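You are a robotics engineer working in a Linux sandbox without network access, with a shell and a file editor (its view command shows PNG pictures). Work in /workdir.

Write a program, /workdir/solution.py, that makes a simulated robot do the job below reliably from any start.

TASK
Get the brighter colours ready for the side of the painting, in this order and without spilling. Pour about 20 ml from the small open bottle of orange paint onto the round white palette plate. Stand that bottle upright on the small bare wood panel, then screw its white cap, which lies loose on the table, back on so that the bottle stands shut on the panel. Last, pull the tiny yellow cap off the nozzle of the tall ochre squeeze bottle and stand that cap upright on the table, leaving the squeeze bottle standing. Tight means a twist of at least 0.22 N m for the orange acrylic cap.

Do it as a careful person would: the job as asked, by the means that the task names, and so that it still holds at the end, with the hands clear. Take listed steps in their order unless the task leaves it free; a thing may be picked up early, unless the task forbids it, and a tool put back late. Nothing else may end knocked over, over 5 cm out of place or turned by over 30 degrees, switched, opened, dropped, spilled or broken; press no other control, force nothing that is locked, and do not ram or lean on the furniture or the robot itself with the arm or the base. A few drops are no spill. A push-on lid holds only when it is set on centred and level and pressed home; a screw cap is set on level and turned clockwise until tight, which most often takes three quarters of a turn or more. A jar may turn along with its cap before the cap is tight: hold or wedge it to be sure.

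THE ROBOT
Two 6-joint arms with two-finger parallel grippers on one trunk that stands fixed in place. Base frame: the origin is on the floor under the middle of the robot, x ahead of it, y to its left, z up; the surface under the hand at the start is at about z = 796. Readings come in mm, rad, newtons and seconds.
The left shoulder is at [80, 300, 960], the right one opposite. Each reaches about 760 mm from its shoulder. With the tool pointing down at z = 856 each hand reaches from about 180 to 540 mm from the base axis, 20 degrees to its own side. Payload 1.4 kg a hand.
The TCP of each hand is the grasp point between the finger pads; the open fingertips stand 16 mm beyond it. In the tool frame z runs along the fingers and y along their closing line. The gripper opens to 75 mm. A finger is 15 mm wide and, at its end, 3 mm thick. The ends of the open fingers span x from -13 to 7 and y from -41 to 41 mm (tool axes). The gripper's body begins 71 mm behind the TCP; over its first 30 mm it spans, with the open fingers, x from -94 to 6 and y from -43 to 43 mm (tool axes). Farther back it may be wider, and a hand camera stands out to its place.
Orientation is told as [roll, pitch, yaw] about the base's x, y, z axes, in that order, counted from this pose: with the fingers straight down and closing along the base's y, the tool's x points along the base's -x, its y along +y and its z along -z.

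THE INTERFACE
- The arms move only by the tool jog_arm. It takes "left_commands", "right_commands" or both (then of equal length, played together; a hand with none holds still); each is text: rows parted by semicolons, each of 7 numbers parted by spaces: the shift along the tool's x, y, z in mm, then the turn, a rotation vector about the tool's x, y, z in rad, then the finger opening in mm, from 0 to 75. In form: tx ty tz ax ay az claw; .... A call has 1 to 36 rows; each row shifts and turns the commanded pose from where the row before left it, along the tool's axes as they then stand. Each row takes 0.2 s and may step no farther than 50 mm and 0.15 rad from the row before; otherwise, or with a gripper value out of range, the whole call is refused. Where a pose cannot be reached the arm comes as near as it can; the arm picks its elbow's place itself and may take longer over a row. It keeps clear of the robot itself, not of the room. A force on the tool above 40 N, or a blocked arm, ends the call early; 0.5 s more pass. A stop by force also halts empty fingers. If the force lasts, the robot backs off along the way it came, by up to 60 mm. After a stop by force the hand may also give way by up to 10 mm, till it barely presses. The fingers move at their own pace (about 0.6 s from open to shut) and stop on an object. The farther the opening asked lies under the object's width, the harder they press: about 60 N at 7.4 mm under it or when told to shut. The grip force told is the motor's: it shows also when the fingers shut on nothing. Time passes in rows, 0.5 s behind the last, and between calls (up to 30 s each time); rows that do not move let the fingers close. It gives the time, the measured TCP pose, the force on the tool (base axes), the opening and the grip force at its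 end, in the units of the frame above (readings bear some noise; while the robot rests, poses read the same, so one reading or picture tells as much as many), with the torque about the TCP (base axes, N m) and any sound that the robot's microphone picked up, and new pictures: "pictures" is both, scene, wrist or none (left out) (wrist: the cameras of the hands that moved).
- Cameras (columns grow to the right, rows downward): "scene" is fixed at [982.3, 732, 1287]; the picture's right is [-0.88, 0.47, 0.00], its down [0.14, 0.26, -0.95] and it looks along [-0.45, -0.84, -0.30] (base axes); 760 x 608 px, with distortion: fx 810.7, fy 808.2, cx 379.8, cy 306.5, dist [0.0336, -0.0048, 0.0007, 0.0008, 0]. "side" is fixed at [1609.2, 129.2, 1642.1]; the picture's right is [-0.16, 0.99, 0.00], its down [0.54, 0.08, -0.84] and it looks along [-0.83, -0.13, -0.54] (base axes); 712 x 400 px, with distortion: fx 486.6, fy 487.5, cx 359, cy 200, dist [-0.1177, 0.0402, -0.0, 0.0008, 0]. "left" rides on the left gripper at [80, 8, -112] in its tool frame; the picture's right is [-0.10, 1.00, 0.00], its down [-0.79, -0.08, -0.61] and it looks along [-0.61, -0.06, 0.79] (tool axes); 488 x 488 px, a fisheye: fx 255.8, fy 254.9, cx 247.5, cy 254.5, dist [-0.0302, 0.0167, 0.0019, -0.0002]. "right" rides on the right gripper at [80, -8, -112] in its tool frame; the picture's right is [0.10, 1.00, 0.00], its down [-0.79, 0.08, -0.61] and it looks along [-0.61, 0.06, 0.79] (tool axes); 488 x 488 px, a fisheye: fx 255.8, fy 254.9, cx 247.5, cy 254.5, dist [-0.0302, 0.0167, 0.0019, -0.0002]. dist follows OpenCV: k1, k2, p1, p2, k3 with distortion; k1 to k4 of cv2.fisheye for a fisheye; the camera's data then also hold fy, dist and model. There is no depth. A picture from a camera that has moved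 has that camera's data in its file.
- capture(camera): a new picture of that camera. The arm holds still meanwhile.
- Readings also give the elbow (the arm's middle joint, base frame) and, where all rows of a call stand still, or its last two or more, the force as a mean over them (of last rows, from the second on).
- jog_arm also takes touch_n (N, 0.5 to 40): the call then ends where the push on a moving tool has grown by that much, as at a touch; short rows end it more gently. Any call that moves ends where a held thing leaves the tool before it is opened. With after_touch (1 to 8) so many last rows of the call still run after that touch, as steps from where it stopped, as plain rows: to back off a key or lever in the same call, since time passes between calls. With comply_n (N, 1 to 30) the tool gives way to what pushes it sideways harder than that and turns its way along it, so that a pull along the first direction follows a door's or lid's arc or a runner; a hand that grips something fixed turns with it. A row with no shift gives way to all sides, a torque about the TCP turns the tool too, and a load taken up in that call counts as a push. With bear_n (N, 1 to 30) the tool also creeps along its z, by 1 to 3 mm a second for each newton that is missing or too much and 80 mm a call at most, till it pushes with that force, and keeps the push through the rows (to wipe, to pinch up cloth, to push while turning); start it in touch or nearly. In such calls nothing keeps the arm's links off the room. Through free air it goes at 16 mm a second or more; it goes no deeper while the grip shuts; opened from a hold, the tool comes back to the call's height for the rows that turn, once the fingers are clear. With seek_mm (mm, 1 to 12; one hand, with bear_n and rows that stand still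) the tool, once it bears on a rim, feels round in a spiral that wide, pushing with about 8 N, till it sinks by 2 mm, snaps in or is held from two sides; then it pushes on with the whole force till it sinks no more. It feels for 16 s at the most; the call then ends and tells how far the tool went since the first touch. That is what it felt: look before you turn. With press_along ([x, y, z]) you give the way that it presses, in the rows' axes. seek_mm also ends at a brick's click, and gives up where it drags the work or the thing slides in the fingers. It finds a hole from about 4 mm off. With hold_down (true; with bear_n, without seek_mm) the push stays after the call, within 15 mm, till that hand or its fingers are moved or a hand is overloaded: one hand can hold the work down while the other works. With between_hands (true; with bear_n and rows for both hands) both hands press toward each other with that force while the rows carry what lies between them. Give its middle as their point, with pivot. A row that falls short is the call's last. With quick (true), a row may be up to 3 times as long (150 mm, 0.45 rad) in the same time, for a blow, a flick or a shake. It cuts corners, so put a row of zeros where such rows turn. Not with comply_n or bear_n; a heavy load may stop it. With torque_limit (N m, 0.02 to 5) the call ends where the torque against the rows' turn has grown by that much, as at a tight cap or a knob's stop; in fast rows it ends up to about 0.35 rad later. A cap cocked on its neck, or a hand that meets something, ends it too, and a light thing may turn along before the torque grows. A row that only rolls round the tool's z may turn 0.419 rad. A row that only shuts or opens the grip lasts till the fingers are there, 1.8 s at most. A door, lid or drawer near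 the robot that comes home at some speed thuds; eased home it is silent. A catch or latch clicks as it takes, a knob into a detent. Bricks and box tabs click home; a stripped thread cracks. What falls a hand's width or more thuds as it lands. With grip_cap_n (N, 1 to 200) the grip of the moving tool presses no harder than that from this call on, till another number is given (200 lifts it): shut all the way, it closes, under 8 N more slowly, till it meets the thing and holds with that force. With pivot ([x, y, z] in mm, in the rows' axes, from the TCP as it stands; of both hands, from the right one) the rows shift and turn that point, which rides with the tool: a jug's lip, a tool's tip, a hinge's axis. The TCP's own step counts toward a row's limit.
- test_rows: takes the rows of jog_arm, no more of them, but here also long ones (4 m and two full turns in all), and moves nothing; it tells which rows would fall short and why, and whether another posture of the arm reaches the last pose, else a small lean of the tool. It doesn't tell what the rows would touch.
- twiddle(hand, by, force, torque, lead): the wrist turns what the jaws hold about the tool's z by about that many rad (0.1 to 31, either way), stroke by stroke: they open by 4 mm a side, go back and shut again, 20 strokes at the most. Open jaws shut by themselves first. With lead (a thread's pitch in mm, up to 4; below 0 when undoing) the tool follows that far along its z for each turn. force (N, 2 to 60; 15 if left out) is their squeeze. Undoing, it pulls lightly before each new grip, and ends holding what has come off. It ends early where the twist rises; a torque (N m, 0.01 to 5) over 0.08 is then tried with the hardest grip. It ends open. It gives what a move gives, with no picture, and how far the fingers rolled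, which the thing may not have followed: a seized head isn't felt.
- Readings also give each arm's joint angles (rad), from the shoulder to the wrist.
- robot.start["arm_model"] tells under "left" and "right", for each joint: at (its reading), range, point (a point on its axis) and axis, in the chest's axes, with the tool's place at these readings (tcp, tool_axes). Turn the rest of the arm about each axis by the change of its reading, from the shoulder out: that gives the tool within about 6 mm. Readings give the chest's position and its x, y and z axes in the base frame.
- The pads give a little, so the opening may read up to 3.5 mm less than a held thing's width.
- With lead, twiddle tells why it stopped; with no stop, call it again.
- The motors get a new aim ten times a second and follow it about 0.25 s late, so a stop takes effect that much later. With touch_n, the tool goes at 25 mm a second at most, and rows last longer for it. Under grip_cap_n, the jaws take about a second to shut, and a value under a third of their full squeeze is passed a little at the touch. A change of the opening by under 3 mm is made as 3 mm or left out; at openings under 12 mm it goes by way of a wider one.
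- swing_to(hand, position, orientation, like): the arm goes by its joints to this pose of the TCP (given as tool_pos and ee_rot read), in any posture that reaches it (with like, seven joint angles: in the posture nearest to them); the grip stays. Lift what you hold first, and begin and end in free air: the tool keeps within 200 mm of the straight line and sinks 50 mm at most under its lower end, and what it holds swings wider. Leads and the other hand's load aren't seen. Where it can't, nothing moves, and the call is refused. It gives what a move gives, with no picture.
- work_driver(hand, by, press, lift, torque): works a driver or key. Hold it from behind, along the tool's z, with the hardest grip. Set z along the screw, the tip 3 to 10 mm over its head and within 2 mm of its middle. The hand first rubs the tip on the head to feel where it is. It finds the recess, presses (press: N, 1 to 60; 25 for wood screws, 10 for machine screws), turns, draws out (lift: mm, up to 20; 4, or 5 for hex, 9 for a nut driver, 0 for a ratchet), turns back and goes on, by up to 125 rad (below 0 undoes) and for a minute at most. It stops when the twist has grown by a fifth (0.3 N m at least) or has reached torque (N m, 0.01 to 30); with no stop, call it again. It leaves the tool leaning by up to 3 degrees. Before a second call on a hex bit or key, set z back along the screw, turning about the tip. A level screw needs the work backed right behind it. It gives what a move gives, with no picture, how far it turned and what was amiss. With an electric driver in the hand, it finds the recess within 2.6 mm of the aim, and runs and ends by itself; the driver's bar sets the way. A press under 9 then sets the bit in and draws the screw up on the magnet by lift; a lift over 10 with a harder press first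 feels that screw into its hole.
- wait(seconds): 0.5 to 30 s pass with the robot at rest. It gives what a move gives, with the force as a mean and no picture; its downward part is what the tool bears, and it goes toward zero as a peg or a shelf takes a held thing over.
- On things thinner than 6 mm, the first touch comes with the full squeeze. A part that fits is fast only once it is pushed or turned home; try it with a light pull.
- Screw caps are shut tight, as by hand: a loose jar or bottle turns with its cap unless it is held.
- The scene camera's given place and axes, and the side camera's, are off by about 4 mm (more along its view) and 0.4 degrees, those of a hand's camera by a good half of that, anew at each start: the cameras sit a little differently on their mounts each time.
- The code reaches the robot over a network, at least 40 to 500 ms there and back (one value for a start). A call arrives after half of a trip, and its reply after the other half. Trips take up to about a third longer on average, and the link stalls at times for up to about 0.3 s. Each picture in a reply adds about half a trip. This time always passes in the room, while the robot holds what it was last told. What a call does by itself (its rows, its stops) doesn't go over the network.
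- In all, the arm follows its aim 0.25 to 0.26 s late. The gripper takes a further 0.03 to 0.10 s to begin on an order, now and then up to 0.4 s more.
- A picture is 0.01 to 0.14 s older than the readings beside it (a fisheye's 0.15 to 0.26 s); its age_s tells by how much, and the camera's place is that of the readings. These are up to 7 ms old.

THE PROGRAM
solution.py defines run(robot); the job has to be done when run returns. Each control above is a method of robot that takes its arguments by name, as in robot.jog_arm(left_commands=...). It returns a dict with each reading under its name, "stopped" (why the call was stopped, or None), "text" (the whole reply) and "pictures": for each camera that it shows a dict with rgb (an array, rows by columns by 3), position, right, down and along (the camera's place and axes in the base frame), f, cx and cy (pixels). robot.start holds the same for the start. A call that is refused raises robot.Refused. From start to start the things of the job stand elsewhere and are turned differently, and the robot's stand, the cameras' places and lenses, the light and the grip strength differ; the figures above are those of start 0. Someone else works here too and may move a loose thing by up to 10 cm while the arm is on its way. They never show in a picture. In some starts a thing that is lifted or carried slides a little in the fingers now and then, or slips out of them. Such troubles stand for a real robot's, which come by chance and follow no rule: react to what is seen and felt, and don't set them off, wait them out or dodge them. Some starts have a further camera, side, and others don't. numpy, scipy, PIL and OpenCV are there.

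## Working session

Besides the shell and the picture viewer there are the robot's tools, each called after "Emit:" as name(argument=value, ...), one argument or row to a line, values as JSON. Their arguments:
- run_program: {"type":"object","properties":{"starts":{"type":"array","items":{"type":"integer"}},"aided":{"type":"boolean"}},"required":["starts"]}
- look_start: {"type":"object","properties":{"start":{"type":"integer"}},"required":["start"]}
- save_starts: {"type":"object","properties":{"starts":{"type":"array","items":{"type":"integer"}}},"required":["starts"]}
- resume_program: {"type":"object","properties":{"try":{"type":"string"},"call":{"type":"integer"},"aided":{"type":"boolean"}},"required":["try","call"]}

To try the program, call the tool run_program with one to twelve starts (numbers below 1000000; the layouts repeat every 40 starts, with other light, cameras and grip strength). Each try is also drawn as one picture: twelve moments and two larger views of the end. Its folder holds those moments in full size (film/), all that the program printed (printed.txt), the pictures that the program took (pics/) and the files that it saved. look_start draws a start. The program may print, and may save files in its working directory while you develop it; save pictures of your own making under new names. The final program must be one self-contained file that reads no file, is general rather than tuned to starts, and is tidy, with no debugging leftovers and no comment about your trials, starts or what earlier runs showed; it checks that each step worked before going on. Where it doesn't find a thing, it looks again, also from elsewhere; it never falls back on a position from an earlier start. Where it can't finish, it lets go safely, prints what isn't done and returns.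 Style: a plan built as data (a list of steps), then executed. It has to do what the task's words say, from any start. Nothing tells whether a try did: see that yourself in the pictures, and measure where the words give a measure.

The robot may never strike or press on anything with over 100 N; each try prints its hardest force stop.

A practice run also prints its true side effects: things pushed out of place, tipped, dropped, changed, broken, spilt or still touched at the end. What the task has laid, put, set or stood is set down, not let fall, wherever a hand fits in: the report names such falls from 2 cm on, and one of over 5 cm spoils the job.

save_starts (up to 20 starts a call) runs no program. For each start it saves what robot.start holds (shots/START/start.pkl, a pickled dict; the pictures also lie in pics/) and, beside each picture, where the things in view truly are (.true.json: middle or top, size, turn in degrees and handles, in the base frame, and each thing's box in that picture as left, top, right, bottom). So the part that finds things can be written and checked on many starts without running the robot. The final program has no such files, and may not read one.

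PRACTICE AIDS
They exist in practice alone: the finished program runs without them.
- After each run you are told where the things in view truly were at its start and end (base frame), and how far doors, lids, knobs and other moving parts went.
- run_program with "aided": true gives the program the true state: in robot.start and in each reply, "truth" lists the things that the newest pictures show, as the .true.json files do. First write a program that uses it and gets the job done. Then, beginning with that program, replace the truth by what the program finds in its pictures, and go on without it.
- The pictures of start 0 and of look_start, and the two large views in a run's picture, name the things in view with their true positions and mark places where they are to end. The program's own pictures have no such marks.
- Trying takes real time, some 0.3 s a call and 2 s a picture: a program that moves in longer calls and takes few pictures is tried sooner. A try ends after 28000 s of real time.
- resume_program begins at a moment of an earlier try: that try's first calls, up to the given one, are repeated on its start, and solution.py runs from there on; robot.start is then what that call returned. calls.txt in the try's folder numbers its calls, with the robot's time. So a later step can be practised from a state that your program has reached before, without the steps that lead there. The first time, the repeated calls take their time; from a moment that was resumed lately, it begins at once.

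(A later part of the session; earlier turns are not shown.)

Emit:
run_program(
  starts=[381,388,428,411,401,421,402,406,407,410,413,415],
)

```text
start 381: the program ran to its end; ended at 318 s after 199 calls; force stops 0; side effects: none; picture: runs/031_start381/film.png
truly, at the start (base frame, mm): orange acrylic bottle middle [470.0, -20.0, 871.0], turned -90.0 degrees; palette plate middle [750.0, -152.0, 816.0], turned -90.0 degrees; bare wood panel middle [459.0, -174.0, 804.0], turned 83.0 degrees; yellow paint squeeze bottle middle [557.0, -304.0, 903.0], turned 90.0 degrees; orange acrylic cap middle [450.0, -310.0, 808.0], turned -90.0 degrees; green flat brush middle [402.0, 407.0, 810.0], turned 28.0 degrees; nozzle cap middle [557.0, -304.0, 1005.0], turned 90.0 degrees; taped painting middle [620.0, 208.0, 802.0], turned -92.0 degrees; paper towel roll middle [641.0, -363.0, 939.0], turned -90.0 degrees; roll's loose sheet middle [639.0, -398.0, 940.0], its own corners [[682.0, -357.0, 801.0], [586.0, -388.0, 800.0], [577.0, -379.0, 1076.0], [676.0, -346.0, 1078.0]], 7% lying open; black pencil middle [555.0, 538.0, 804.0], turned 4.0 degrees; red tube plug middle [496.0, 596.0, 810.0], turned 12.0 degrees; clear brush guard middle [567.0, 582.0, 806.0], turned 13.0 degrees; gesso jar lid middle [438.0, 638.0, 829.0], turned -90.0 degrees; gesso jar middle [438.0, 638.0, 816.0], turned -90.0 degrees; brown pointed brush middle [573.0, 614.0, 808.0], turned -168.0 degrees
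truly, at the end (base frame, mm): orange acrylic bottle middle [463.0, -174.0, 875.0], turned 156.0 degrees; palette plate middle [750.0, -152.0, 816.0], turned -90.0 degrees; bare wood panel middle [459.0, -174.0, 804.0], turned 83.0 degrees; yellow paint squeeze bottle middle [557.0, -304.0, 903.0], turned 91.0 degrees; orange acrylic cap middle [463.0, -174.0, 937.0], turned 65.0 degrees; green flat brush middle [402.0, 407.0, 810.0], turned 28.0 degrees; paper towel roll middle [641.0, -363.0, 939.0], turned -90.0 degrees; nozzle cap middle [457.0, -310.0, 805.0], turned 126.0 degrees; taped painting middle [620.0, 208.0, 802.0], turned -92.0 degrees; roll's loose sheet middle [639.0, -398.0, 940.0], its own corners [[682.0, -357.0, 801.0], [586.0, -388.0, 800.0], [577.0, -379.0, 1076.0], [676.0, -346.0, 1078.0]], 7% lying open; black pencil middle [555.0, 538.0, 804.0], turned 4.0 degrees; clear brush guard middle [567.0, 582.0, 806.0], turned 13.0 degrees; gesso jar lid middle [438.0, 638.0, 829.0], turned -90.0 degrees; brown pointed brush middle [573.0, 614.0, 808.0], turned -168.0 degrees; clear brush tube middle [571.0, 613.0, 810.0], turned 12.0 degrees; black flat brush middle [772.0, -401.0, 902.0], turned 87.0 degrees
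truly, parts that move: pail's wire loop turns from 0 (shut) to 85 (open) degrees: -0 at the start, -0 to -0 on the way, -0 at the end; teal spray bottle trigger turns from 0 (shut) to 18 (open) degrees: -0 at the start, -0 to -0 on the way, -0 at the end
About 19 ml of paint lie on the plate.
The white cap is tight: it stood a twist of 0.65 N m.
All done.

start 388: the program ran to its end; ended at 309 s after 171 calls; force stops 0; side effects: none; picture: runs/031_start388/film.png
truly, at the start (base frame, mm): orange acrylic bottle middle [470.0, -20.0, 871.0], turned -90.0 degrees; palette plate middle [750.0, -152.0, 816.0], turned -90.0 degrees; bare wood panel middle [459.0, -217.0, 804.0], turned 91.0 degrees; yellow paint squeeze bottle middle [539.0, -337.0, 903.0], turned -84.0 degrees; orange acrylic cap middle [450.0, -310.0, 808.0], turned -90.0 degrees; green flat brush middle [402.0, 407.0, 810.0], turned 28.0 degrees; nozzle cap middle [539.0, -337.0, 1005.0], turned -84.0 degrees; taped painting middle [620.0, 208.0, 802.0], turned -92.0 degrees; paper towel roll middle [641.0, -363.0, 939.0], turned -90.0 degrees; roll's loose sheet middle [639.0, -398.0, 940.0], its own corners [[682.0, -357.0, 801.0], [586.0, -388.0, 800.0], [577.0, -379.0, 1076.0], [676.0, -346.0, 1078.0]], 7% lying open; black pencil middle [555.0, 538.0, 804.0], turned 4.0 degrees; red tube plug middle [496.0, 596.0, 810.0], turned 12.0 degrees; clear brush guard middle [567.0, 582.0, 806.0], turned 13.0 degrees; gesso jar lid middle [438.0, 638.0, 829.0], turned -90.0 degrees; gesso jar middle [438.0, 638.0, 816.0], turned -90.0 degrees; brown pointed brush middle [573.0, 614.0, 808.0], turned -168.0 degrees
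truly, at the end (base frame, mm): orange acrylic bottle middle [462.0, -206.0, 875.0], turned 155.0 degrees; palette plate middle [750.0, -152.0, 816.0], turned -90.0 degrees; bare wood panel middle [459.0, -217.0, 804.0], turned 91.0 degrees; yellow paint squeeze bottle middle [539.0, -337.0, 903.0], turned -84.0 degrees; orange acrylic cap middle [462.0, -206.0, 937.0], turned 47.0 degrees; green flat brush middle [402.0, 407.0, 810.0], turned 28.0 degrees; paper towel roll middle [641.0, -363.0, 939.0], turned -90.0 degrees; nozzle cap middle [448.0, -329.0, 805.0], turned -68.0 degrees; taped painting middle [620.0, 208.0, 802.0], turned -92.0 degrees; roll's loose sheet middle [639.0, -398.0, 940.0], its own corners [[682.0, -357.0, 801.0], [586.0, -388.0, 800.0], [577.0, -379.0, 1076.0], [676.0, -346.0, 1078.0]], 7% lying open; black pencil middle [555.0, 538.0, 804.0], turned 4.0 degrees; red tube plug middle [496.0, 596.0, 810.0], turned 12.0 degrees; clear brush guard middle [567.0, 582.0, 806.0], turned 13.0 degrees; gesso jar lid middle [438.0, 638.0, 829.0], turned -90.0 degrees; gesso jar middle [438.0, 638.0, 816.0], turned -90.0 degrees; brown pointed brush middle [573.0, 614.0, 808.0], turned -168.0 degrees
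truly, parts that move: pail's wire loop turns from 0 (shut) to 85 (open) degrees: -0 at the start, -0 to -0 on the way, -0 at the end; teal spray bottle trigger turns from 0 (shut) to 18 (open) degrees: -0 at the start, -0 to -0 on the way, -0 at the end
About 20 ml of paint lie on the plate.
The white cap is tight: it stood a twist of 0.57 N m.
All done.

start 428: the program ran to its end; ended at 292 s after 188 calls; force stops 0; side effects: none; picture: runs/031_start428/film.png
truly, at the start (base frame, mm): orange acrylic bottle middle [470.0, -20.0, 871.0], turned -90.0 degrees; palette plate middle [750.0, -152.0, 816.0], turned -90.0 degrees; bare wood panel middle [459.0, -217.0, 804.0], turned 91.0 degrees; yellow paint squeeze bottle middle [539.0, -337.0, 903.0], turned -84.0 degrees; orange acrylic cap middle [450.0, -310.0, 808.0], turned -90.0 degrees; green flat brush middle [402.0, 407.0, 810.0], turned 28.0 degrees; nozzle cap middle [539.0, -337.0, 1005.0], turned -84.0 degrees; taped painting middle [620.0, 208.0, 802.0], turned -92.0 degrees; paper towel roll middle [641.0, -363.0, 939.0], turned -90.0 degrees; roll's loose sheet middle [639.0, -398.0, 940.0], its own corners [[682.0, -357.0, 801.0], [586.0, -388.0, 800.0], [577.0, -379.0, 1076.0], [676.0, -346.0, 1078.0]], 7% lying open; black pencil middle [555.0, 538.0, 804.0], turned 4.0 degrees; red tube plug middle [496.0, 596.0, 810.0], turned 12.0 degrees; clear brush guard middle [567.0, 582.0, 806.0], turned 13.0 degrees; gesso jar lid middle [438.0, 638.0, 829.0], turned -90.0 degrees; gesso jar middle [438.0, 638.0, 816.0], turned -90.0 degrees; brown pointed brush middle [573.0, 614.0, 808.0], turned -168.0 degrees
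truly, at the end (base frame, mm): orange acrylic bottle middle [466.0, -219.0, 875.0], turned 156.0 degrees; palette plate middle [750.0, -152.0, 816.0], turned -90.0 degrees; bare wood panel middle [459.0, -217.0, 804.0], turned 91.0 degrees; yellow paint squeeze bottle middle [539.0, -337.0, 903.0], turned -84.0 degrees; orange acrylic cap middle [466.0, -219.0, 937.0], turned 31.0 degrees; green flat brush middle [402.0, 407.0, 810.0], turned 28.0 degrees; paper towel roll middle [641.0, -363.0, 939.0], turned -90.0 degrees; nozzle cap middle [447.0, -331.0, 805.0], turned -44.0 degrees; taped painting middle [620.0, 208.0, 802.0], turned -92.0 degrees; roll's loose sheet middle [639.0, -398.0, 940.0], its own corners [[682.0, -357.0, 801.0], [586.0, -388.0, 800.0], [577.0, -379.0, 1076.0], [676.0, -346.0, 1078.0]], 7% lying open; black pencil middle [555.0, 538.0, 804.0], turned 4.0 degrees; red tube plug middle [496.0, 596.0, 810.0], turned 12.0 degrees; clear brush guard middle [567.0, 582.0, 806.0], turned 13.0 degrees; gesso jar lid middle [438.0, 638.0, 829.0], turned -90.0 degrees; gesso jar middle [438.0, 638.0, 816.0], turned -90.0 degrees; brown pointed brush middle [573.0, 614.0, 808.0], turned -168.0 degrees
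truly, parts that move: pail's wire loop turns from 0 (shut) to 85 (open) degrees: -0 at the start, -0 to -0 on the way, -0 at the end; teal spray bottle trigger turns from 0 (shut) to 18 (open) degrees: -0 at the start, -0 to -0 on the way, -0 at the end
About 19 ml of paint lie on the plate.
The white cap is tight: it stood a twist of 0.73 N m.
All done.

start 411: the program ran to its end; ended at 346 s after 195 calls; force stops 0; side effects: none; picture: runs/031_start411/film.png
truly, at the start (base frame, mm): orange acrylic bottle middle [354.0, 70.0, 871.0], turned 78.0 degrees; palette plate middle [750.0, -152.0, 816.0], turned -90.0 degrees; bare wood panel middle [472.0, -194.0, 804.0], turned 12.0 degrees; yellow paint squeeze bottle middle [605.0, -262.0, 903.0], turned -90.0 degrees; orange acrylic cap middle [450.0, -310.0, 808.0], turned -90.0 degrees; green flat brush middle [402.0, 407.0, 810.0], turned 28.0 degrees; nozzle cap middle [605.0, -262.0, 1005.0], turned -90.0 degrees; taped painting middle [620.0, 208.0, 802.0], turned -92.0 degrees; paper towel roll middle [641.0, -363.0, 939.0], turned -90.0 degrees; roll's loose sheet middle [639.0, -398.0, 940.0], its own corners [[682.0, -357.0, 801.0], [586.0, -388.0, 800.0], [577.0, -379.0, 1076.0], [676.0, -346.0, 1078.0]], 7% lying open; black pencil middle [555.0, 538.0, 804.0], turned 4.0 degrees; red tube plug middle [496.0, 596.0, 810.0], turned 12.0 degrees; clear brush guard middle [567.0, 582.0, 806.0], turned 13.0 degrees; gesso jar lid middle [438.0, 638.0, 829.0], turned -90.0 degrees; gesso jar middle [438.0, 638.0, 816.0], turned -90.0 degrees; brown pointed brush middle [573.0, 614.0, 808.0], turned -168.0 degrees
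truly, at the end (base frame, mm): orange acrylic bottle middle [479.0, -196.0, 875.0], turned -55.0 degrees; palette plate middle [750.0, -152.0, 816.0], turned -90.0 degrees; bare wood panel middle [473.0, -194.0, 804.0], turned 12.0 degrees; yellow paint squeeze bottle middle [605.0, -261.0, 903.0], turned -89.0 degrees; orange acrylic cap middle [479.0, -196.0, 937.0], turned 2.0 degrees; green flat brush middle [402.0, 407.0, 810.0], turned 28.0 degrees; nozzle cap middle [456.0, -297.0, 805.0], turned 17.0 degrees; taped painting middle [620.0, 208.0, 802.0], turned -92.0 degrees; paper towel roll middle [641.0, -363.0, 939.0], turned -90.0 degrees; roll's loose sheet middle [639.0, -398.0, 940.0], its own corners [[682.0, -357.0, 801.0], [586.0, -388.0, 800.0], [577.0, -379.0, 1076.0], [676.0, -346.0, 1078.0]], 7% lying open; black pencil middle [555.0, 538.0, 804.0], turned 4.0 degrees; red tube plug middle [496.0, 596.0, 810.0], turned 12.0 degrees; clear brush guard middle [567.0, 582.0, 806.0], turned 13.0 degrees; gesso jar lid middle [438.0, 638.0, 829.0], turned -90.0 degrees; gesso jar middle [438.0, 638.0, 816.0], turned -90.0 degrees; brown pointed brush middle [573.0, 614.0, 808.0], turned -168.0 degrees
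truly, parts that move: pail's wire loop turns from 0 (shut) to 85 (open) degrees: -0 at the start, -0 to -0 on the way, -0 at the end; teal spray bottle trigger turns from 0 (shut) to 18 (open) degrees: -0 at the start, -0 to -0 on the way, -0 at the end
About 20 ml of paint lie on the plate.
The white cap is tight: it stood a twist of 0.69 N m.
All done.

start 401: the program ran to its end; ended at 288 s after 180 calls; force stops 0; side effects: none; picture: runs/031_start401/film.png
truly, at the start (base frame, mm): orange acrylic bottle middle [470.0, -20.0, 871.0], turned -90.0 degrees; palette plate middle [750.0, -152.0, 816.0], turned -90.0 degrees; bare wood panel middle [465.0, -189.0, 804.0], turned -162.0 degrees; yellow paint squeeze bottle middle [605.0, -262.0, 903.0], turned -90.0 degrees; orange acrylic cap middle [450.0, -310.0, 808.0], turned -90.0 degrees; green flat brush middle [402.0, 407.0, 810.0], turned 28.0 degrees; nozzle cap middle [605.0, -262.0, 1005.0], turned -90.0 degrees; taped painting middle [620.0, 208.0, 802.0], turned -92.0 degrees; paper towel roll middle [641.0, -363.0, 939.0], turned -90.0 degrees; roll's loose sheet middle [639.0, -398.0, 940.0], its own corners [[682.0, -357.0, 801.0], [586.0, -388.0, 800.0], [577.0, -379.0, 1076.0], [676.0, -346.0, 1078.0]], 7% lying open; black pencil middle [555.0, 538.0, 804.0], turned 4.0 degrees; red tube plug middle [496.0, 596.0, 810.0], turned 12.0 degrees; clear brush guard middle [567.0, 582.0, 806.0], turned 13.0 degrees; gesso jar lid middle [438.0, 638.0, 829.0], turned -90.0 degrees; gesso jar middle [438.0, 638.0, 816.0], turned -90.0 degrees; brown pointed brush middle [573.0, 614.0, 808.0], turned -168.0 degrees
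truly, at the end (base frame, mm): orange acrylic bottle middle [470.0, -194.0, 875.0], turned 154.0 degrees; palette plate middle [750.0, -152.0, 816.0], turned -90.0 degrees; bare wood panel middle [465.0, -189.0, 804.0], turned -162.0 degrees; yellow paint squeeze bottle middle [604.0, -263.0, 903.0], turned -90.0 degrees; orange acrylic cap middle [470.0, -194.0, 937.0], turned 10.0 degrees; green flat brush middle [402.0, 407.0, 810.0], turned 28.0 degrees; nozzle cap middle [451.0, -310.0, 805.0], turned 16.0 degrees; taped painting middle [620.0, 208.0, 802.0], turned -92.0 degrees; paper towel roll middle [641.0, -363.0, 939.0], turned -90.0 degrees; roll's loose sheet middle [639.0, -398.0, 940.0], its own corners [[682.0, -357.0, 801.0], [586.0, -388.0, 800.0], [577.0, -379.0, 1076.0], [676.0, -346.0, 1078.0]], 7% lying open; black pencil middle [555.0, 538.0, 804.0], turned 4.0 degrees; red tube plug middle [496.0, 596.0, 810.0], turned 12.0 degrees; clear brush guard middle [567.0, 582.0, 806.0], turned 13.0 degrees; gesso jar lid middle [438.0, 638.0, 829.0], turned -90.0 degrees; gesso jar middle [438.0, 638.0, 816.0], turned -90.0 degrees; brown pointed brush middle [573.0, 614.0, 808.0], turned -168.0 degrees
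truly, parts that move: pail's wire loop turns from 0 (shut) to 85 (open) degrees: -0 at the start, -0 to -0 on the way, -0 at the end; teal spray bottle trigger turns from 0 (shut) to 18 (open) degrees: -0 at the start, -0 to -0 on the way, -0 at the end
About 19 ml of paint lie on the plate.
The white cap is tight: it stood a twist of 0.74 N m.
All done.

start 421: the program ran to its end; ended at 393 s after 215 calls; force stops 0; side effects: none; picture: runs/031_start421/film.png
truly, at the start (base frame, mm): orange acrylic bottle middle [470.0, -20.0, 871.0], turned -90.0 degrees; palette plate middle [750.0, -152.0, 816.0], turned -90.0 degrees; bare wood panel middle [459.0, -174.0, 804.0], turned 83.0 degrees; yellow paint squeeze bottle middle [557.0, -304.0, 903.0], turned 90.0 degrees; orange acrylic cap middle [450.0, -310.0, 808.0], turned -90.0 degrees; green flat brush middle [402.0, 407.0, 810.0], turned 28.0 degrees; nozzle cap middle [557.0, -304.0, 1005.0], turned 90.0 degrees; taped painting middle [620.0, 208.0, 802.0], turned -92.0 degrees; paper towel roll middle [641.0, -363.0, 939.0], turned -90.0 degrees; roll's loose sheet middle [639.0, -398.0, 940.0], its own corners [[682.0, -357.0, 801.0], [586.0, -388.0, 800.0], [577.0, -379.0, 1076.0], [676.0, -346.0, 1078.0]], 7% lying open; black pencil middle [555.0, 538.0, 804.0], turned 4.0 degrees; red tube plug middle [496.0, 596.0, 810.0], turned 12.0 degrees; clear brush guard middle [567.0, 582.0, 806.0], turned 13.0 degrees; gesso jar lid middle [438.0, 638.0, 829.0], turned -90.0 degrees; gesso jar middle [438.0, 638.0, 816.0], turned -90.0 degrees; brown pointed brush middle [573.0, 614.0, 808.0], turned -168.0 degrees
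truly, at the end (base frame, mm): orange acrylic bottle middle [467.0, -174.0, 875.0], turned 156.0 degrees; palette plate middle [750.0, -152.0, 816.0], turned -90.0 degrees; bare wood panel middle [460.0, -174.0, 804.0], turned 83.0 degrees; yellow paint squeeze bottle middle [557.0, -305.0, 903.0], turned 90.0 degrees; orange acrylic cap middle [467.0, -174.0, 937.0], turned 66.0 degrees; green flat brush middle [402.0, 407.0, 810.0], turned 28.0 degrees; paper towel roll middle [641.0, -363.0, 939.0], turned -90.0 degrees; nozzle cap middle [456.0, -313.0, 805.0], turned 107.0 degrees; taped painting middle [620.0, 208.0, 802.0], turned -92.0 degrees; roll's loose sheet middle [639.0, -398.0, 940.0], its own corners [[682.0, -357.0, 801.0], [586.0, -388.0, 800.0], [577.0, -379.0, 1076.0], [676.0, -346.0, 1078.0]], 7% lying open; black pencil middle [555.0, 538.0, 804.0], turned 4.0 degrees; clear brush guard middle [567.0, 582.0, 806.0], turned 13.0 degrees; gesso jar lid middle [438.0, 638.0, 829.0], turned -90.0 degrees; gesso jar middle [438.0, 638.0, 816.0], turned -90.0 degrees; brown pointed brush middle [573.0, 614.0, 808.0], turned -168.0 degrees; clear brush tube middle [571.0, 613.0, 810.0], turned 12.0 degrees
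truly, parts that move: pail's wire loop turns from 0 (shut) to 85 (open) degrees: -0 at the start, -0 to -0 on the way, -0 at the end; teal spray bottle trigger turns from 0 (shut) to 18 (open) degrees: -0 at the start, -0 to -0 on the way, -0 at the end
About 20 ml of paint lie on the plate.
The white cap is tight: it stood a twist of 0.66 N m.
All done.

start 402: the program ran to its end; ended at 326 s after 204 calls; force stops 0; side effects: none; picture: runs/031_start402/film.png
truly, at the start (base frame, mm): orange acrylic bottle middle [470.0, -70.0, 871.0], turned -90.0 degrees; palette plate middle [750.0, -202.0, 816.0], turned -90.0 degrees; bare wood panel middle [440.0, -235.0, 804.0], turned 0.0 degrees; yellow paint squeeze bottle middle [571.0, -282.0, 903.0], turned -3.0 degrees; green flat brush middle [402.0, 357.0, 810.0], turned 28.0 degrees; orange acrylic cap middle [450.0, -360.0, 808.0], turned -90.0 degrees; nozzle cap middle [571.0, -282.0, 1005.0], turned -3.0 degrees; black pencil middle [555.0, 488.0, 804.0], turned 4.0 degrees; red tube plug middle [496.0, 546.0, 810.0], turned 12.0 degrees; paper towel roll middle [641.0, -413.0, 939.0], turned -90.0 degrees; taped painting middle [620.0, 158.0, 802.0], turned -92.0 degrees; roll's loose sheet middle [639.0, -448.0, 940.0], its own corners [[682.0, -407.0, 801.0], [586.0, -438.0, 800.0], [577.0, -429.0, 1076.0], [676.0, -396.0, 1078.0]], 7% lying open; gesso jar lid middle [438.0, 588.0, 829.0], turned -90.0 degrees; clear brush guard middle [567.0, 532.0, 806.0], turned 13.0 degrees; gesso jar middle [438.0, 588.0, 816.0], turned -90.0 degrees; brown pointed brush middle [573.0, 564.0, 808.0], turned -168.0 degrees
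truly, at the end (base frame, mm): orange acrylic bottle middle [443.0, -236.0, 875.0], turned -113.0 degrees; palette plate middle [750.0, -203.0, 816.0], turned -90.0 degrees; bare wood panel middle [440.0, -235.0, 804.0], turned 0.0 degrees; yellow paint squeeze bottle middle [571.0, -282.0, 903.0], turned -3.0 degrees; orange acrylic cap middle [443.0, -236.0, 937.0], turned -8.0 degrees; green flat brush middle [402.0, 357.0, 810.0], turned 28.0 degrees; nozzle cap middle [449.0, -364.0, 805.0], turned 73.0 degrees; black pencil middle [555.0, 488.0, 804.0], turned 4.0 degrees; taped painting middle [620.0, 158.0, 802.0], turned -92.0 degrees; red tube plug middle [496.0, 546.0, 810.0], turned 12.0 degrees; paper towel roll middle [641.0, -413.0, 939.0], turned -90.0 degrees; gesso jar lid middle [438.0, 588.0, 829.0], turned -90.0 degrees; roll's loose sheet middle [639.0, -448.0, 940.0], its own corners [[682.0, -407.0, 801.0], [586.0, -438.0, 800.0], [577.0, -429.0, 1076.0], [676.0, -396.0, 1078.0]], 7% lying open; clear brush guard middle [567.0, 532.0, 806.0], turned 13.0 degrees; gesso jar middle [438.0, 588.0, 816.0], turned -90.0 degrees; brown pointed brush middle [573.0, 564.0, 808.0], turned -168.0 degrees
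truly, parts that move: pail's wire loop turns from 0 (shut) to 85 (open) degrees: -0 at the start, -0 to -0 on the way, -0 at the end
About 19 ml of paint lie on the plate.
The white cap is tight: it stood a twist of 0.70 N m.
All done.

start 406: the program ran to its end; ended at 391 s after 219 calls; force stops 0; side effects: none; picture: runs/031_start406/film.png
truly, at the start (base frame, mm): orange acrylic bottle middle [335.0, -144.0, 871.0], turned -24.0 degrees; palette plate middle [750.0, -252.0, 816.0], turned -90.0 degrees; bare wood panel middle [426.0, -292.0, 804.0], turned -90.0 degrees; yellow paint squeeze bottle middle [570.0, -361.0, 903.0], turned -74.0 degrees; green flat brush middle [402.0, 307.0, 810.0], turned 28.0 degrees; orange acrylic cap middle [450.0, -410.0, 808.0], turned -90.0 degrees; nozzle cap middle [570.0, -361.0, 1005.0], turned -74.0 degrees; black pencil middle [555.0, 438.0, 804.0], turned 4.0 degrees; red tube plug middle [496.0, 496.0, 810.0], turned 12.0 degrees; gesso jar lid middle [438.0, 538.0, 829.0], turned -90.0 degrees; gesso jar middle [438.0, 538.0, 816.0], turned -90.0 degrees; clear brush guard middle [567.0, 482.0, 806.0], turned 13.0 degrees; brown pointed brush middle [573.0, 514.0, 808.0], turned -168.0 degrees; clear brush tube middle [571.0, 513.0, 810.0], turned 12.0 degrees; pink eraser middle [525.0, 554.0, 806.0], turned -76.0 degrees; paper towel roll middle [641.0, -463.0, 939.0], turned -90.0 degrees
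truly, at the end (base frame, mm): orange acrylic bottle middle [410.0, -278.0, 875.0], turned -171.0 degrees; palette plate middle [750.0, -252.0, 816.0], turned -90.0 degrees; bare wood panel middle [426.0, -292.0, 804.0], turned -90.0 degrees; yellow paint squeeze bottle middle [569.0, -361.0, 903.0], turned -74.0 degrees; orange acrylic cap middle [410.0, -278.0, 937.0], turned 13.0 degrees; green flat brush middle [402.0, 307.0, 810.0], turned 28.0 degrees; black pencil middle [555.0, 438.0, 804.0], turned 4.0 degrees; red tube plug middle [496.0, 496.0, 810.0], turned 12.0 degrees; gesso jar lid middle [438.0, 538.0, 829.0], turned -90.0 degrees; gesso jar middle [438.0, 538.0, 816.0], turned -90.0 degrees; clear brush guard middle [567.0, 482.0, 806.0], turned 13.0 degrees; nozzle cap middle [452.0, -410.0, 805.0], turned -24.0 degrees; brown pointed brush middle [573.0, 514.0, 808.0], turned -168.0 degrees; clear brush tube middle [571.0, 513.0, 810.0], turned 12.0 degrees; pink eraser middle [525.0, 554.0, 806.0], turned -76.0 degrees; paper towel roll middle [641.0, -463.0, 939.0], turned -90.0 degrees
truly, parts that move: pail's wire loop turns from 0 (shut) to 85 (open) degrees: -0 at the start, -0 to -0 on the way, -0 at the end
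About 20 ml of paint lie on the plate.
The white cap is tight: it stood a twist of 0.56 N m.
All done.

start 407: the program ran to its end; ended at 355 s after 220 calls; force stops 0; side effects: none; picture: runs/031_start407/film.png
truly, at the start (base frame, mm): orange acrylic bottle middle [470.0, -20.0, 871.0], turned -90.0 degrees; palette plate middle [750.0, -152.0, 816.0], turned -90.0 degrees; bare wood panel middle [440.0, -185.0, 804.0], turned 0.0 degrees; yellow paint squeeze bottle middle [578.0, -268.0, 903.0], turned -1.0 degrees; orange acrylic cap middle [450.0, -310.0, 808.0], turned -90.0 degrees; green flat brush middle [402.0, 407.0, 810.0], turned 28.0 degrees; nozzle cap middle [578.0, -268.0, 1005.0], turned -1.0 degrees; taped painting middle [620.0, 208.0, 802.0], turned -92.0 degrees; paper towel roll middle [641.0, -363.0, 939.0], turned -90.0 degrees; roll's loose sheet middle [639.0, -398.0, 940.0], its own corners [[682.0, -357.0, 801.0], [586.0, -388.0, 800.0], [577.0, -379.0, 1076.0], [676.0, -346.0, 1078.0]], 7% lying open; black pencil middle [555.0, 538.0, 804.0], turned 4.0 degrees; red tube plug middle [496.0, 596.0, 810.0], turned 12.0 degrees; clear brush guard middle [567.0, 582.0, 806.0], turned 13.0 degrees; gesso jar lid middle [438.0, 638.0, 829.0], turned -90.0 degrees; gesso jar middle [438.0, 638.0, 816.0], turned -90.0 degrees; brown pointed brush middle [573.0, 614.0, 808.0], turned -168.0 degrees
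truly, at the end (base frame, mm): orange acrylic bottle middle [443.0, -187.0, 875.0], turned -118.0 degrees; palette plate middle [750.0, -152.0, 816.0], turned -90.0 degrees; bare wood panel middle [440.0, -185.0, 804.0], turned 0.0 degrees; yellow paint squeeze bottle middle [578.0, -268.0, 903.0], turned -1.0 degrees; orange acrylic cap middle [443.0, -187.0, 937.0], turned 16.0 degrees; green flat brush middle [402.0, 407.0, 810.0], turned 28.0 degrees; nozzle cap middle [450.0, -313.0, 805.0], turned 74.0 degrees; taped painting middle [620.0, 208.0, 802.0], turned -92.0 degrees; paper towel roll middle [641.0, -363.0, 939.0], turned -90.0 degrees; roll's loose sheet middle [639.0, -398.0, 940.0], its own corners [[682.0, -357.0, 801.0], [586.0, -388.0, 800.0], [577.0, -379.0, 1076.0], [676.0, -346.0, 1078.0]], 7% lying open; black pencil middle [555.0, 538.0, 804.0], turned 4.0 degrees; red tube plug middle [496.0, 596.0, 810.0], turned 12.0 degrees; clear brush guard middle [567.0, 582.0, 806.0], turned 13.0 degrees; gesso jar lid middle [438.0, 638.0, 829.0], turned -90.0 degrees; gesso jar middle [438.0, 638.0, 816.0], turned -90.0 degrees; brown pointed brush middle [573.0, 614.0, 808.0], turned -168.0 degrees
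truly, parts that move: pail's wire loop turns from 0 (shut) to 85 (open) degrees: -0 at the start, -0 to -0 on the way, -0 at the end; teal spray bottle trigger turns from 0 (shut) to 18 (open) degrees: -0 at the start, -0 to -0 on the way, -0 at the end
  (call 22) Could not take the orange bottle: the right arm was stopped: stopped in row 7 (right hand): the held thing left the tool; the commanded pose is now the measured one.
About 18 ml of paint lie on the plate.
The white cap is tight: it stood a twist of 0.62 N m.
All done.

start 410: the program ran to its end; ended at 357 s after 235 calls; force stops 0; side effects: none; picture: runs/031_start410/film.png
truly, at the start (base frame, mm): orange acrylic bottle middle [397.0, -66.0, 871.0], turned -170.0 degrees; palette plate middle [800.0, -202.0, 816.0], turned -90.0 degrees; bare wood panel middle [490.0, -235.0, 804.0], turned 0.0 degrees; yellow paint squeeze bottle middle [607.0, -270.0, 903.0], turned -105.0 degrees; green flat brush middle [452.0, 357.0, 810.0], turned 28.0 degrees; orange acrylic cap middle [500.0, -360.0, 808.0], turned -90.0 degrees; nozzle cap middle [607.0, -270.0, 1005.0], turned -105.0 degrees; black pencil middle [605.0, 488.0, 804.0], turned 4.0 degrees; red tube plug middle [546.0, 546.0, 810.0], turned 12.0 degrees; gesso jar lid middle [488.0, 588.0, 829.0], turned -90.0 degrees; gesso jar middle [488.0, 588.0, 816.0], turned -90.0 degrees; paper towel roll middle [691.0, -413.0, 939.0], turned -90.0 degrees; taped painting middle [670.0, 158.0, 802.0], turned -92.0 degrees; roll's loose sheet middle [689.0, -448.0, 940.0], its own corners [[732.0, -407.0, 801.0], [636.0, -438.0, 800.0], [627.0, -429.0, 1076.0], [726.0, -396.0, 1078.0]], 7% lying open; clear brush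 guard middle [617.0, 532.0, 806.0], turned 13.0 degrees; brown pointed brush middle [623.0, 564.0, 808.0], turned -168.0 degrees
truly, at the end (base frame, mm): orange acrylic bottle middle [487.0, -223.0, 875.0], turned 151.0 degrees; palette plate middle [800.0, -202.0, 816.0], turned -90.0 degrees; bare wood panel middle [491.0, -235.0, 804.0], turned 0.0 degrees; yellow paint squeeze bottle middle [606.0, -270.0, 903.0], turned -105.0 degrees; green flat brush middle [452.0, 357.0, 810.0], turned 28.0 degrees; orange acrylic cap middle [487.0, -223.0, 937.0], turned 16.0 degrees; nozzle cap middle [500.0, -361.0, 805.0], turned -45.0 degrees; black pencil middle [605.0, 488.0, 804.0], turned 4.0 degrees; red tube plug middle [546.0, 546.0, 810.0], turned 12.0 degrees; gesso jar lid middle [488.0, 588.0, 829.0], turned -90.0 degrees; gesso jar middle [488.0, 588.0, 816.0], turned -90.0 degrees; clear brush guard middle [617.0, 532.0, 806.0], turned 13.0 degrees; taped painting middle [670.0, 158.0, 802.0], turned -92.0 degrees; paper towel roll middle [691.0, -413.0, 939.0], turned -90.0 degrees; roll's loose sheet middle [689.0, -448.0, 940.0], its own corners [[732.0, -407.0, 801.0], [636.0, -438.0, 800.0], [627.0, -429.0, 1076.0], [726.0, -396.0, 1078.0]], 7% lying open; brown pointed brush middle [623.0, 564.0, 808.0], turned -168.0 degrees
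truly, parts that move: pail's wire loop turns from 0 (shut) to 85 (open) degrees: -0 at the start, -0 to -0 on the way, -0 at the end
About 20 ml of paint lie on the plate.
The white cap is tight: it stood a twist of 0.56 N m.
All done.

start 413: the program ran to its end; ended at 304 s after 186 calls; force stops 0; side effects: none; picture: runs/031_start413/film.png
truly, at the start (base frame, mm): orange acrylic bottle middle [332.0, -79.0, 871.0], turned 147.0 degrees; palette plate middle [750.0, -202.0, 816.0], turned -90.0 degrees; bare wood panel middle [471.0, -227.0, 804.0], turned 104.0 degrees; yellow paint squeeze bottle middle [521.0, -377.0, 903.0], turned -102.0 degrees; green flat brush middle [402.0, 357.0, 810.0], turned 28.0 degrees; orange acrylic cap middle [450.0, -360.0, 808.0], turned -90.0 degrees; black pencil middle [555.0, 488.0, 804.0], turned 4.0 degrees; nozzle cap middle [521.0, -377.0, 1005.0], turned -102.0 degrees; taped painting middle [620.0, 158.0, 802.0], turned -92.0 degrees; red tube plug middle [496.0, 546.0, 810.0], turned 12.0 degrees; gesso jar lid middle [438.0, 588.0, 829.0], turned -90.0 degrees; clear brush guard middle [567.0, 532.0, 806.0], turned 13.0 degrees; gesso jar middle [438.0, 588.0, 816.0], turned -90.0 degrees; brown pointed brush middle [573.0, 564.0, 808.0], turned -168.0 degrees; clear brush tube middle [571.0, 563.0, 810.0], turned 12.0 degrees; pink eraser middle [525.0, 604.0, 806.0], turned -76.0 degrees
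truly, at the end (base frame, mm): orange acrylic bottle middle [458.0, -231.0, 875.0], turned 5.0 degrees; palette plate middle [750.0, -202.0, 816.0], turned -90.0 degrees; bare wood panel middle [471.0, -227.0, 804.0], turned 104.0 degrees; yellow paint squeeze bottle middle [520.0, -377.0, 903.0], turned -102.0 degrees; orange acrylic cap middle [458.0, -231.0, 937.0], turned 83.0 degrees; green flat brush middle [402.0, 357.0, 810.0], turned 28.0 degrees; nozzle cap middle [433.0, -362.0, 805.0], turned -91.0 degrees; black pencil middle [555.0, 488.0, 804.0], turned 4.0 degrees; taped painting middle [620.0, 158.0, 802.0], turned -92.0 degrees; red tube plug middle [496.0, 546.0, 810.0], turned 12.0 degrees; paper towel roll middle [641.0, -413.0, 939.0], turned -90.0 degrees; clear brush guard middle [567.0, 532.0, 806.0], turned 13.0 degrees; roll's loose sheet middle [639.0, -448.0, 940.0], its own corners [[682.0, -407.0, 801.0], [586.0, -438.0, 800.0], [577.0, -429.0, 1076.0], [676.0, -396.0, 1078.0]], 7% lying open; brown pointed brush middle [573.0, 564.0, 808.0], turned -168.0 degrees; clear brush tube middle [571.0, 563.0, 810.0], turned 12.0 degrees; pink eraser middle [525.0, 604.0, 806.0], turned -76.0 degrees
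truly, parts that move: pail's wire loop turns from 0 (shut) to 85 (open) degrees: -0 at the start, -0 to -0 on the way, -0 at the end
  (call 1) Could not find the things: not found: cap.
  (call 2) Could not find the things: not found: cap.
About 19 ml of paint lie on the plate.
The white cap is tight: it stood a twist of 0.75 N m.
All done.

start 415: the program ran to its end; ended at 393 s after 240 calls; force stops 0; side effects: none; picture: runs/031_start415/film.png
truly, at the start (base frame, mm): orange acrylic bottle middle [401.0, -27.0, 871.0], turned 109.0 degrees; palette plate middle [800.0, -202.0, 816.0], turned -90.0 degrees; bare wood panel middle [524.0, -226.0, 804.0], turned -178.0 degrees; yellow paint squeeze bottle middle [586.0, -398.0, 903.0], turned -97.0 degrees; green flat brush middle [452.0, 357.0, 810.0], turned 28.0 degrees; orange acrylic cap middle [500.0, -360.0, 808.0], turned -90.0 degrees; nozzle cap middle [586.0, -398.0, 1005.0], turned -97.0 degrees; black pencil middle [605.0, 488.0, 804.0], turned 4.0 degrees; red tube plug middle [546.0, 546.0, 810.0], turned 12.0 degrees; gesso jar lid middle [488.0, 588.0, 829.0], turned -90.0 degrees; gesso jar middle [488.0, 588.0, 816.0], turned -90.0 degrees; taped painting middle [670.0, 158.0, 802.0], turned -92.0 degrees; paper towel roll middle [691.0, -413.0, 939.0], turned -90.0 degrees; clear brush guard middle [617.0, 532.0, 806.0], turned 13.0 degrees; roll's loose sheet middle [689.0, -448.0, 940.0], its own corners [[732.0, -407.0, 801.0], [636.0, -438.0, 800.0], [627.0, -429.0, 1076.0], [726.0, -396.0, 1078.0]], 7% lying open; brown pointed brush middle [623.0, 564.0, 808.0], turned -168.0 degrees
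truly, at the end (base frame, mm): orange acrylic bottle middle [512.0, -206.0, 875.0], turned 51.0 degrees; palette plate middle [800.0, -202.0, 816.0], turned -90.0 degrees; bare wood panel middle [524.0, -226.0, 804.0], turned -178.0 degrees; yellow paint squeeze bottle middle [585.0, -399.0, 903.0], turned -96.0 degrees; green flat brush middle [452.0, 357.0, 810.0], turned 28.0 degrees; orange acrylic cap middle [512.0, -206.0, 937.0], turned 95.0 degrees; nozzle cap middle [507.0, -362.0, 805.0], turned -132.0 degrees; black pencil middle [605.0, 488.0, 804.0], turned 4.0 degrees; red tube plug middle [546.0, 546.0, 810.0], turned 12.0 degrees; gesso jar lid middle [488.0, 588.0, 829.0], turned -90.0 degrees; gesso jar middle [488.0, 588.0, 816.0], turned -90.0 degrees; taped painting middle [670.0, 158.0, 802.0], turned -92.0 degrees; paper towel roll middle [691.0, -413.0, 939.0], turned -90.0 degrees; clear brush guard middle [617.0, 532.0, 806.0], turned 13.0 degrees; roll's loose sheet middle [689.0, -448.0, 940.0], its own corners [[732.0, -407.0, 801.0], [636.0, -438.0, 800.0], [627.0, -429.0, 1076.0], [726.0, -396.0, 1078.0]], 7% lying open; brown pointed brush middle [623.0, 564.0, 808.0], turned -168.0 degrees
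truly, parts that move: pail's wire loop turns from 0 (shut) to 85 (open) degrees: -0 at the start, -0 to -0 on the way, -0 at the end
About 21 ml of paint lie on the plate.
The white cap is tight: it stood a twist of 0.69 N m.
All done.
```

```bash
cd /workdir; python3 sm.py 031 | cut -c1-330; awk '/^== find/,/^== take the orange/' runs/031_start413/trace.txt | grep -v "room share\|right right\|left left" | cut -c1-150 | sed 's/cmd-q.*off/off/' | grep "put\|==\|#.* r t\|route\|notice" | head -60
```

```text
start381 sv4 R:cap,cap,cap | tb5 | po25 N:pla [0.2 2.2 4.9 9.2 13.4 17.0 19.1 @88.0] | sb8 N:pan | hb7 | tc5 | seat16 taps2 | scr33 str5 Mz[0.0,0.3,0.6,0.4,0.4,0.5,0.8] | lg3 | pt12 | st8 | w2
start388 sv4 R:cap,cap,cap | tb5 | po20 N:pla [1.0 3.3 6.3 10.3 13.9 17.4 20.1 @81.1] | sb7 N:pan | hb6 | tc7 | seat6 taps0 | scr31 str5 Mz[0.1,0.1,0.1,0.1,0.4,0.6] | lg3 | pt6 | st9 | w2
start401 sv4 | tb5 | po21 N:pla [2.2 5.9 9.0 13.0 16.2 18.9 @81.1] | sb8 N:pan | hb5 | tc5 | seat9 taps0 | scr37 str6 Mz[-0.1,0.3,0.4,0.5,0.4,0.6,0.8] | lg3 | pt6 | st9 | w2
start402 sv4 | tb5 | po21 N:pla [2.8 7.5 11.2 14.6 17.7 19.1 @83.6] | sb7 N:pan | hb5 | tc7 | seat9 taps0 | scr53 str7 Mz[0.5,0.3,0.5,0.7,0.8,0.5,0.8] | lg3 | pt10 | st9 | w2
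start406 sv4 | tb5 | po20 N:pla [1.4 6.3 10.7 14.4 17.5 20.5 @81.7] | sb8 N:pan | hb7 | tc10 | seat7 taps0 | scr51 str7 Mz[0.6,0.5,0.4,0.6,0.7,0.4,0.7] | lg3 | pt16 | st10 | w2
start407 sv4 | tb8 R:rig P:bot STOP FAILED | tb6 | po23 N:pla [3.4 7.6 11.5 15.4 17.7 @84.9] | sb8 N:pan | hb6 | tc11 | seat14 taps1 | scr36 str6 Mz[0.1,0.1,0.3,0.1,0.3,0.6,0.7] | lg3 | pt12 | st9 | w2
start410 sv4 | tb5 | po21 N:pla [1.0 4.1 6.9 10.0 13.9 17.1 19.7 @81.8] | sb8 N:pan | hb8 | tc5 | seat34 taps5 | scr50 str8 Mz[0.1,0.1,0.3,0.3,-0.1,0.4,0.6] | lg3 | pt9 | st9 | w2
start411 sv4 | tb5 | po22 N:pla [0.9 5.6 9.3 13.3 16.9 19.6 @85.3] | sb7 N:pan | hb6 | tc6 | seat21 taps3 | scr37 str6 Mz[0.1,-0.1,0.5,0.4,0.5,0.6,0.8] | lg3 | pt6 | st8 | w2
start413 sv1 FAILED | sv1 R:pla FAILED | sv4 R:pla | tb5 | po21 N:pla [0.6 5.3 9.0 12.9 16.4 18.8 @83.8] | sb7 N:pan | hb5 | tc7 | seat5 taps0 | scr42 str7 Mz[0.1,0.1,0.2,-0.1,0.4,0.6,0.8] | lg3 N:bot | pt6 | st10 | w2
start415 sv4 | tb6 | po22 N:pla [1.7 4.3 7.6 11.4 15.3 18.6 21.1 @82.6] | sb8 N:pan,pan P:pan,bot | hb6 | tc5 | seat17 taps2 | scr50 str8 Mz[0.4,0.4,0.4,0.4,0.4,0.5,0.8] | lg3 | pt24 N:squ | st9 | w2
start421 sv4 R:cap,cap,cap | tb6 | po24 N:pla [0.2 1.3 5.7 9.8 13.9 17.7 20.3 @86.4] | sb8 N:pan | hb6 | tc12 | seat19 taps2 | scr31 str5 Mz[0.1,-0.1,0.3,0.3,0.3,0.6,0.8] | lg3 | pt13 | st9 | w2
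start428 sv4 | tb5 | po24 N:pla [1.3 4.3 8.1 12.1 15.8 19.3 @86.6] | sb8 N:pan | hb6 | tc6 | seat5 taps0 | scr32 str5 Mz[0.1,0.1,0.1,0.0,0.3,0.6,0.8] | lg3 | pt13 | st9 | w2
== find the things call 0
   put bottle [320.9 -77.4 871.5] {}
   put squeeze [ 512.8 -377.3  905.1] {}
   put plate [ 750.7 -198.5  827.5] {}
   put panel [ 466.3 -225.8  804.5] {}
   put pail [ 788. -404.  856.] {}
   put roll [ 600.  -440.   939.5] {}
   notice #0 right squeeze no []
   notice #0 right plate no []
   notice #0 right panel no [(np.float64(0.16), [470.0, -215.0])]
   put cap [ 468.  -358.8  808. ] {}
   notice #0 right cap no [(np.float64(0.65), [468.0, -359.0]), (np.float64(0.28), [428.0, -1.0]), (np.float64(0.24), [254.0, -103.0])]
   put pail [ 788. -404.  856.] {}
   put roll [ 208.  -344.   939.5] {}
 #1 r t 6.5 tcp [ 287.8 -296.6  976.7] off [ 1.  -0.3 -0.4 
== find the things call 1
   put pail [ 796. -400.  856.] {}
   put roll [ 608.  -436.   939.5] {}
   notice #1 right squeeze no [(np.float64(0.01), [531.0, -374.0])]
   notice #1 right plate no []
   notice #1 right panel no [(np.float64(0.12), [481.0, -225.0]), (np.float64(0.1), [494.0, -274.0])]
   put cap [430.1  -0.6 808. ] {}
   notice #1 right cap no [(np.float64(0.29), [430.0, -1.0]), (np.float64(0.19), [256.0, -101.0]), (np.float64(0.14), [568.0, -248.0])]
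   put pail [ 796. -400.  856.] {}
   put roll [ 216.  -344.   939.5] {}
 #2 r t 10.8 tcp [ 305.4 -295.1 1063.2] off [-40.1  -0.6  
== find the things call 2
   put pail [ 792. -404.  856.] {}
   put roll [ 604.  -440.   939.5] {}
   notice #2 right squeeze no []
   notice #2 right plate no []
   notice #2 right panel no [(np.float64(0.11), [482.0, -224.0]), (np.float64(0.1), [495.0, -273.0])]
   put cap [432.3   2.6 808. ] {}
   notice #2 right cap no [(np.float64(0.3), [432.0, 3.0]), (np.float64(0.19), [256.0, -99.0]), (np.float64(0.14), [570.0, -248.0])]
   put pail [ 792. -404.  856.] {}
   put roll [ 604.  -440.   939.5] {}
 #3 r t 15.5 tcp [ 386.5 -295.3 1175.9] off [-104.8    0.5 
   route [[400.0, -270.0, 1080.0]]
 #5 r t 17.9 tcp [ 401.3 -269.  1081.1] off [-1.3 -1.  -1.1 -
   put cap [ 462.7 -360.7  808. ] {}
   put pail [ 796. -400.  856.] {}
   put roll [ 572.  -464.   939.5] {}
   route [[420.0, -130.0, 1060.0]]
 #8 r t 21.9 tcp [ 418.3 -129.9 1059.7] off [ 1.7 -0.1  0.3
   notice #9 right bottle no []
   put pail [ 800. -396.  856.] {}
   put roll [ 644.  -412.   939.5] {}
   route [[380.0, -100.0, 1080.0]]
 #11 r t 25.9 tcp [ 381.1 -100.1 1080.1] off [-1.1  0.1 
   put pail [ 800. -396.  856.] {}
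   put roll [ 648.  -408.   939.5] {}
   put pail [ 804. -396.  856.] {}
   put roll [ 648.  -412.   939.5] {}
== take the orange bottle call 13
```

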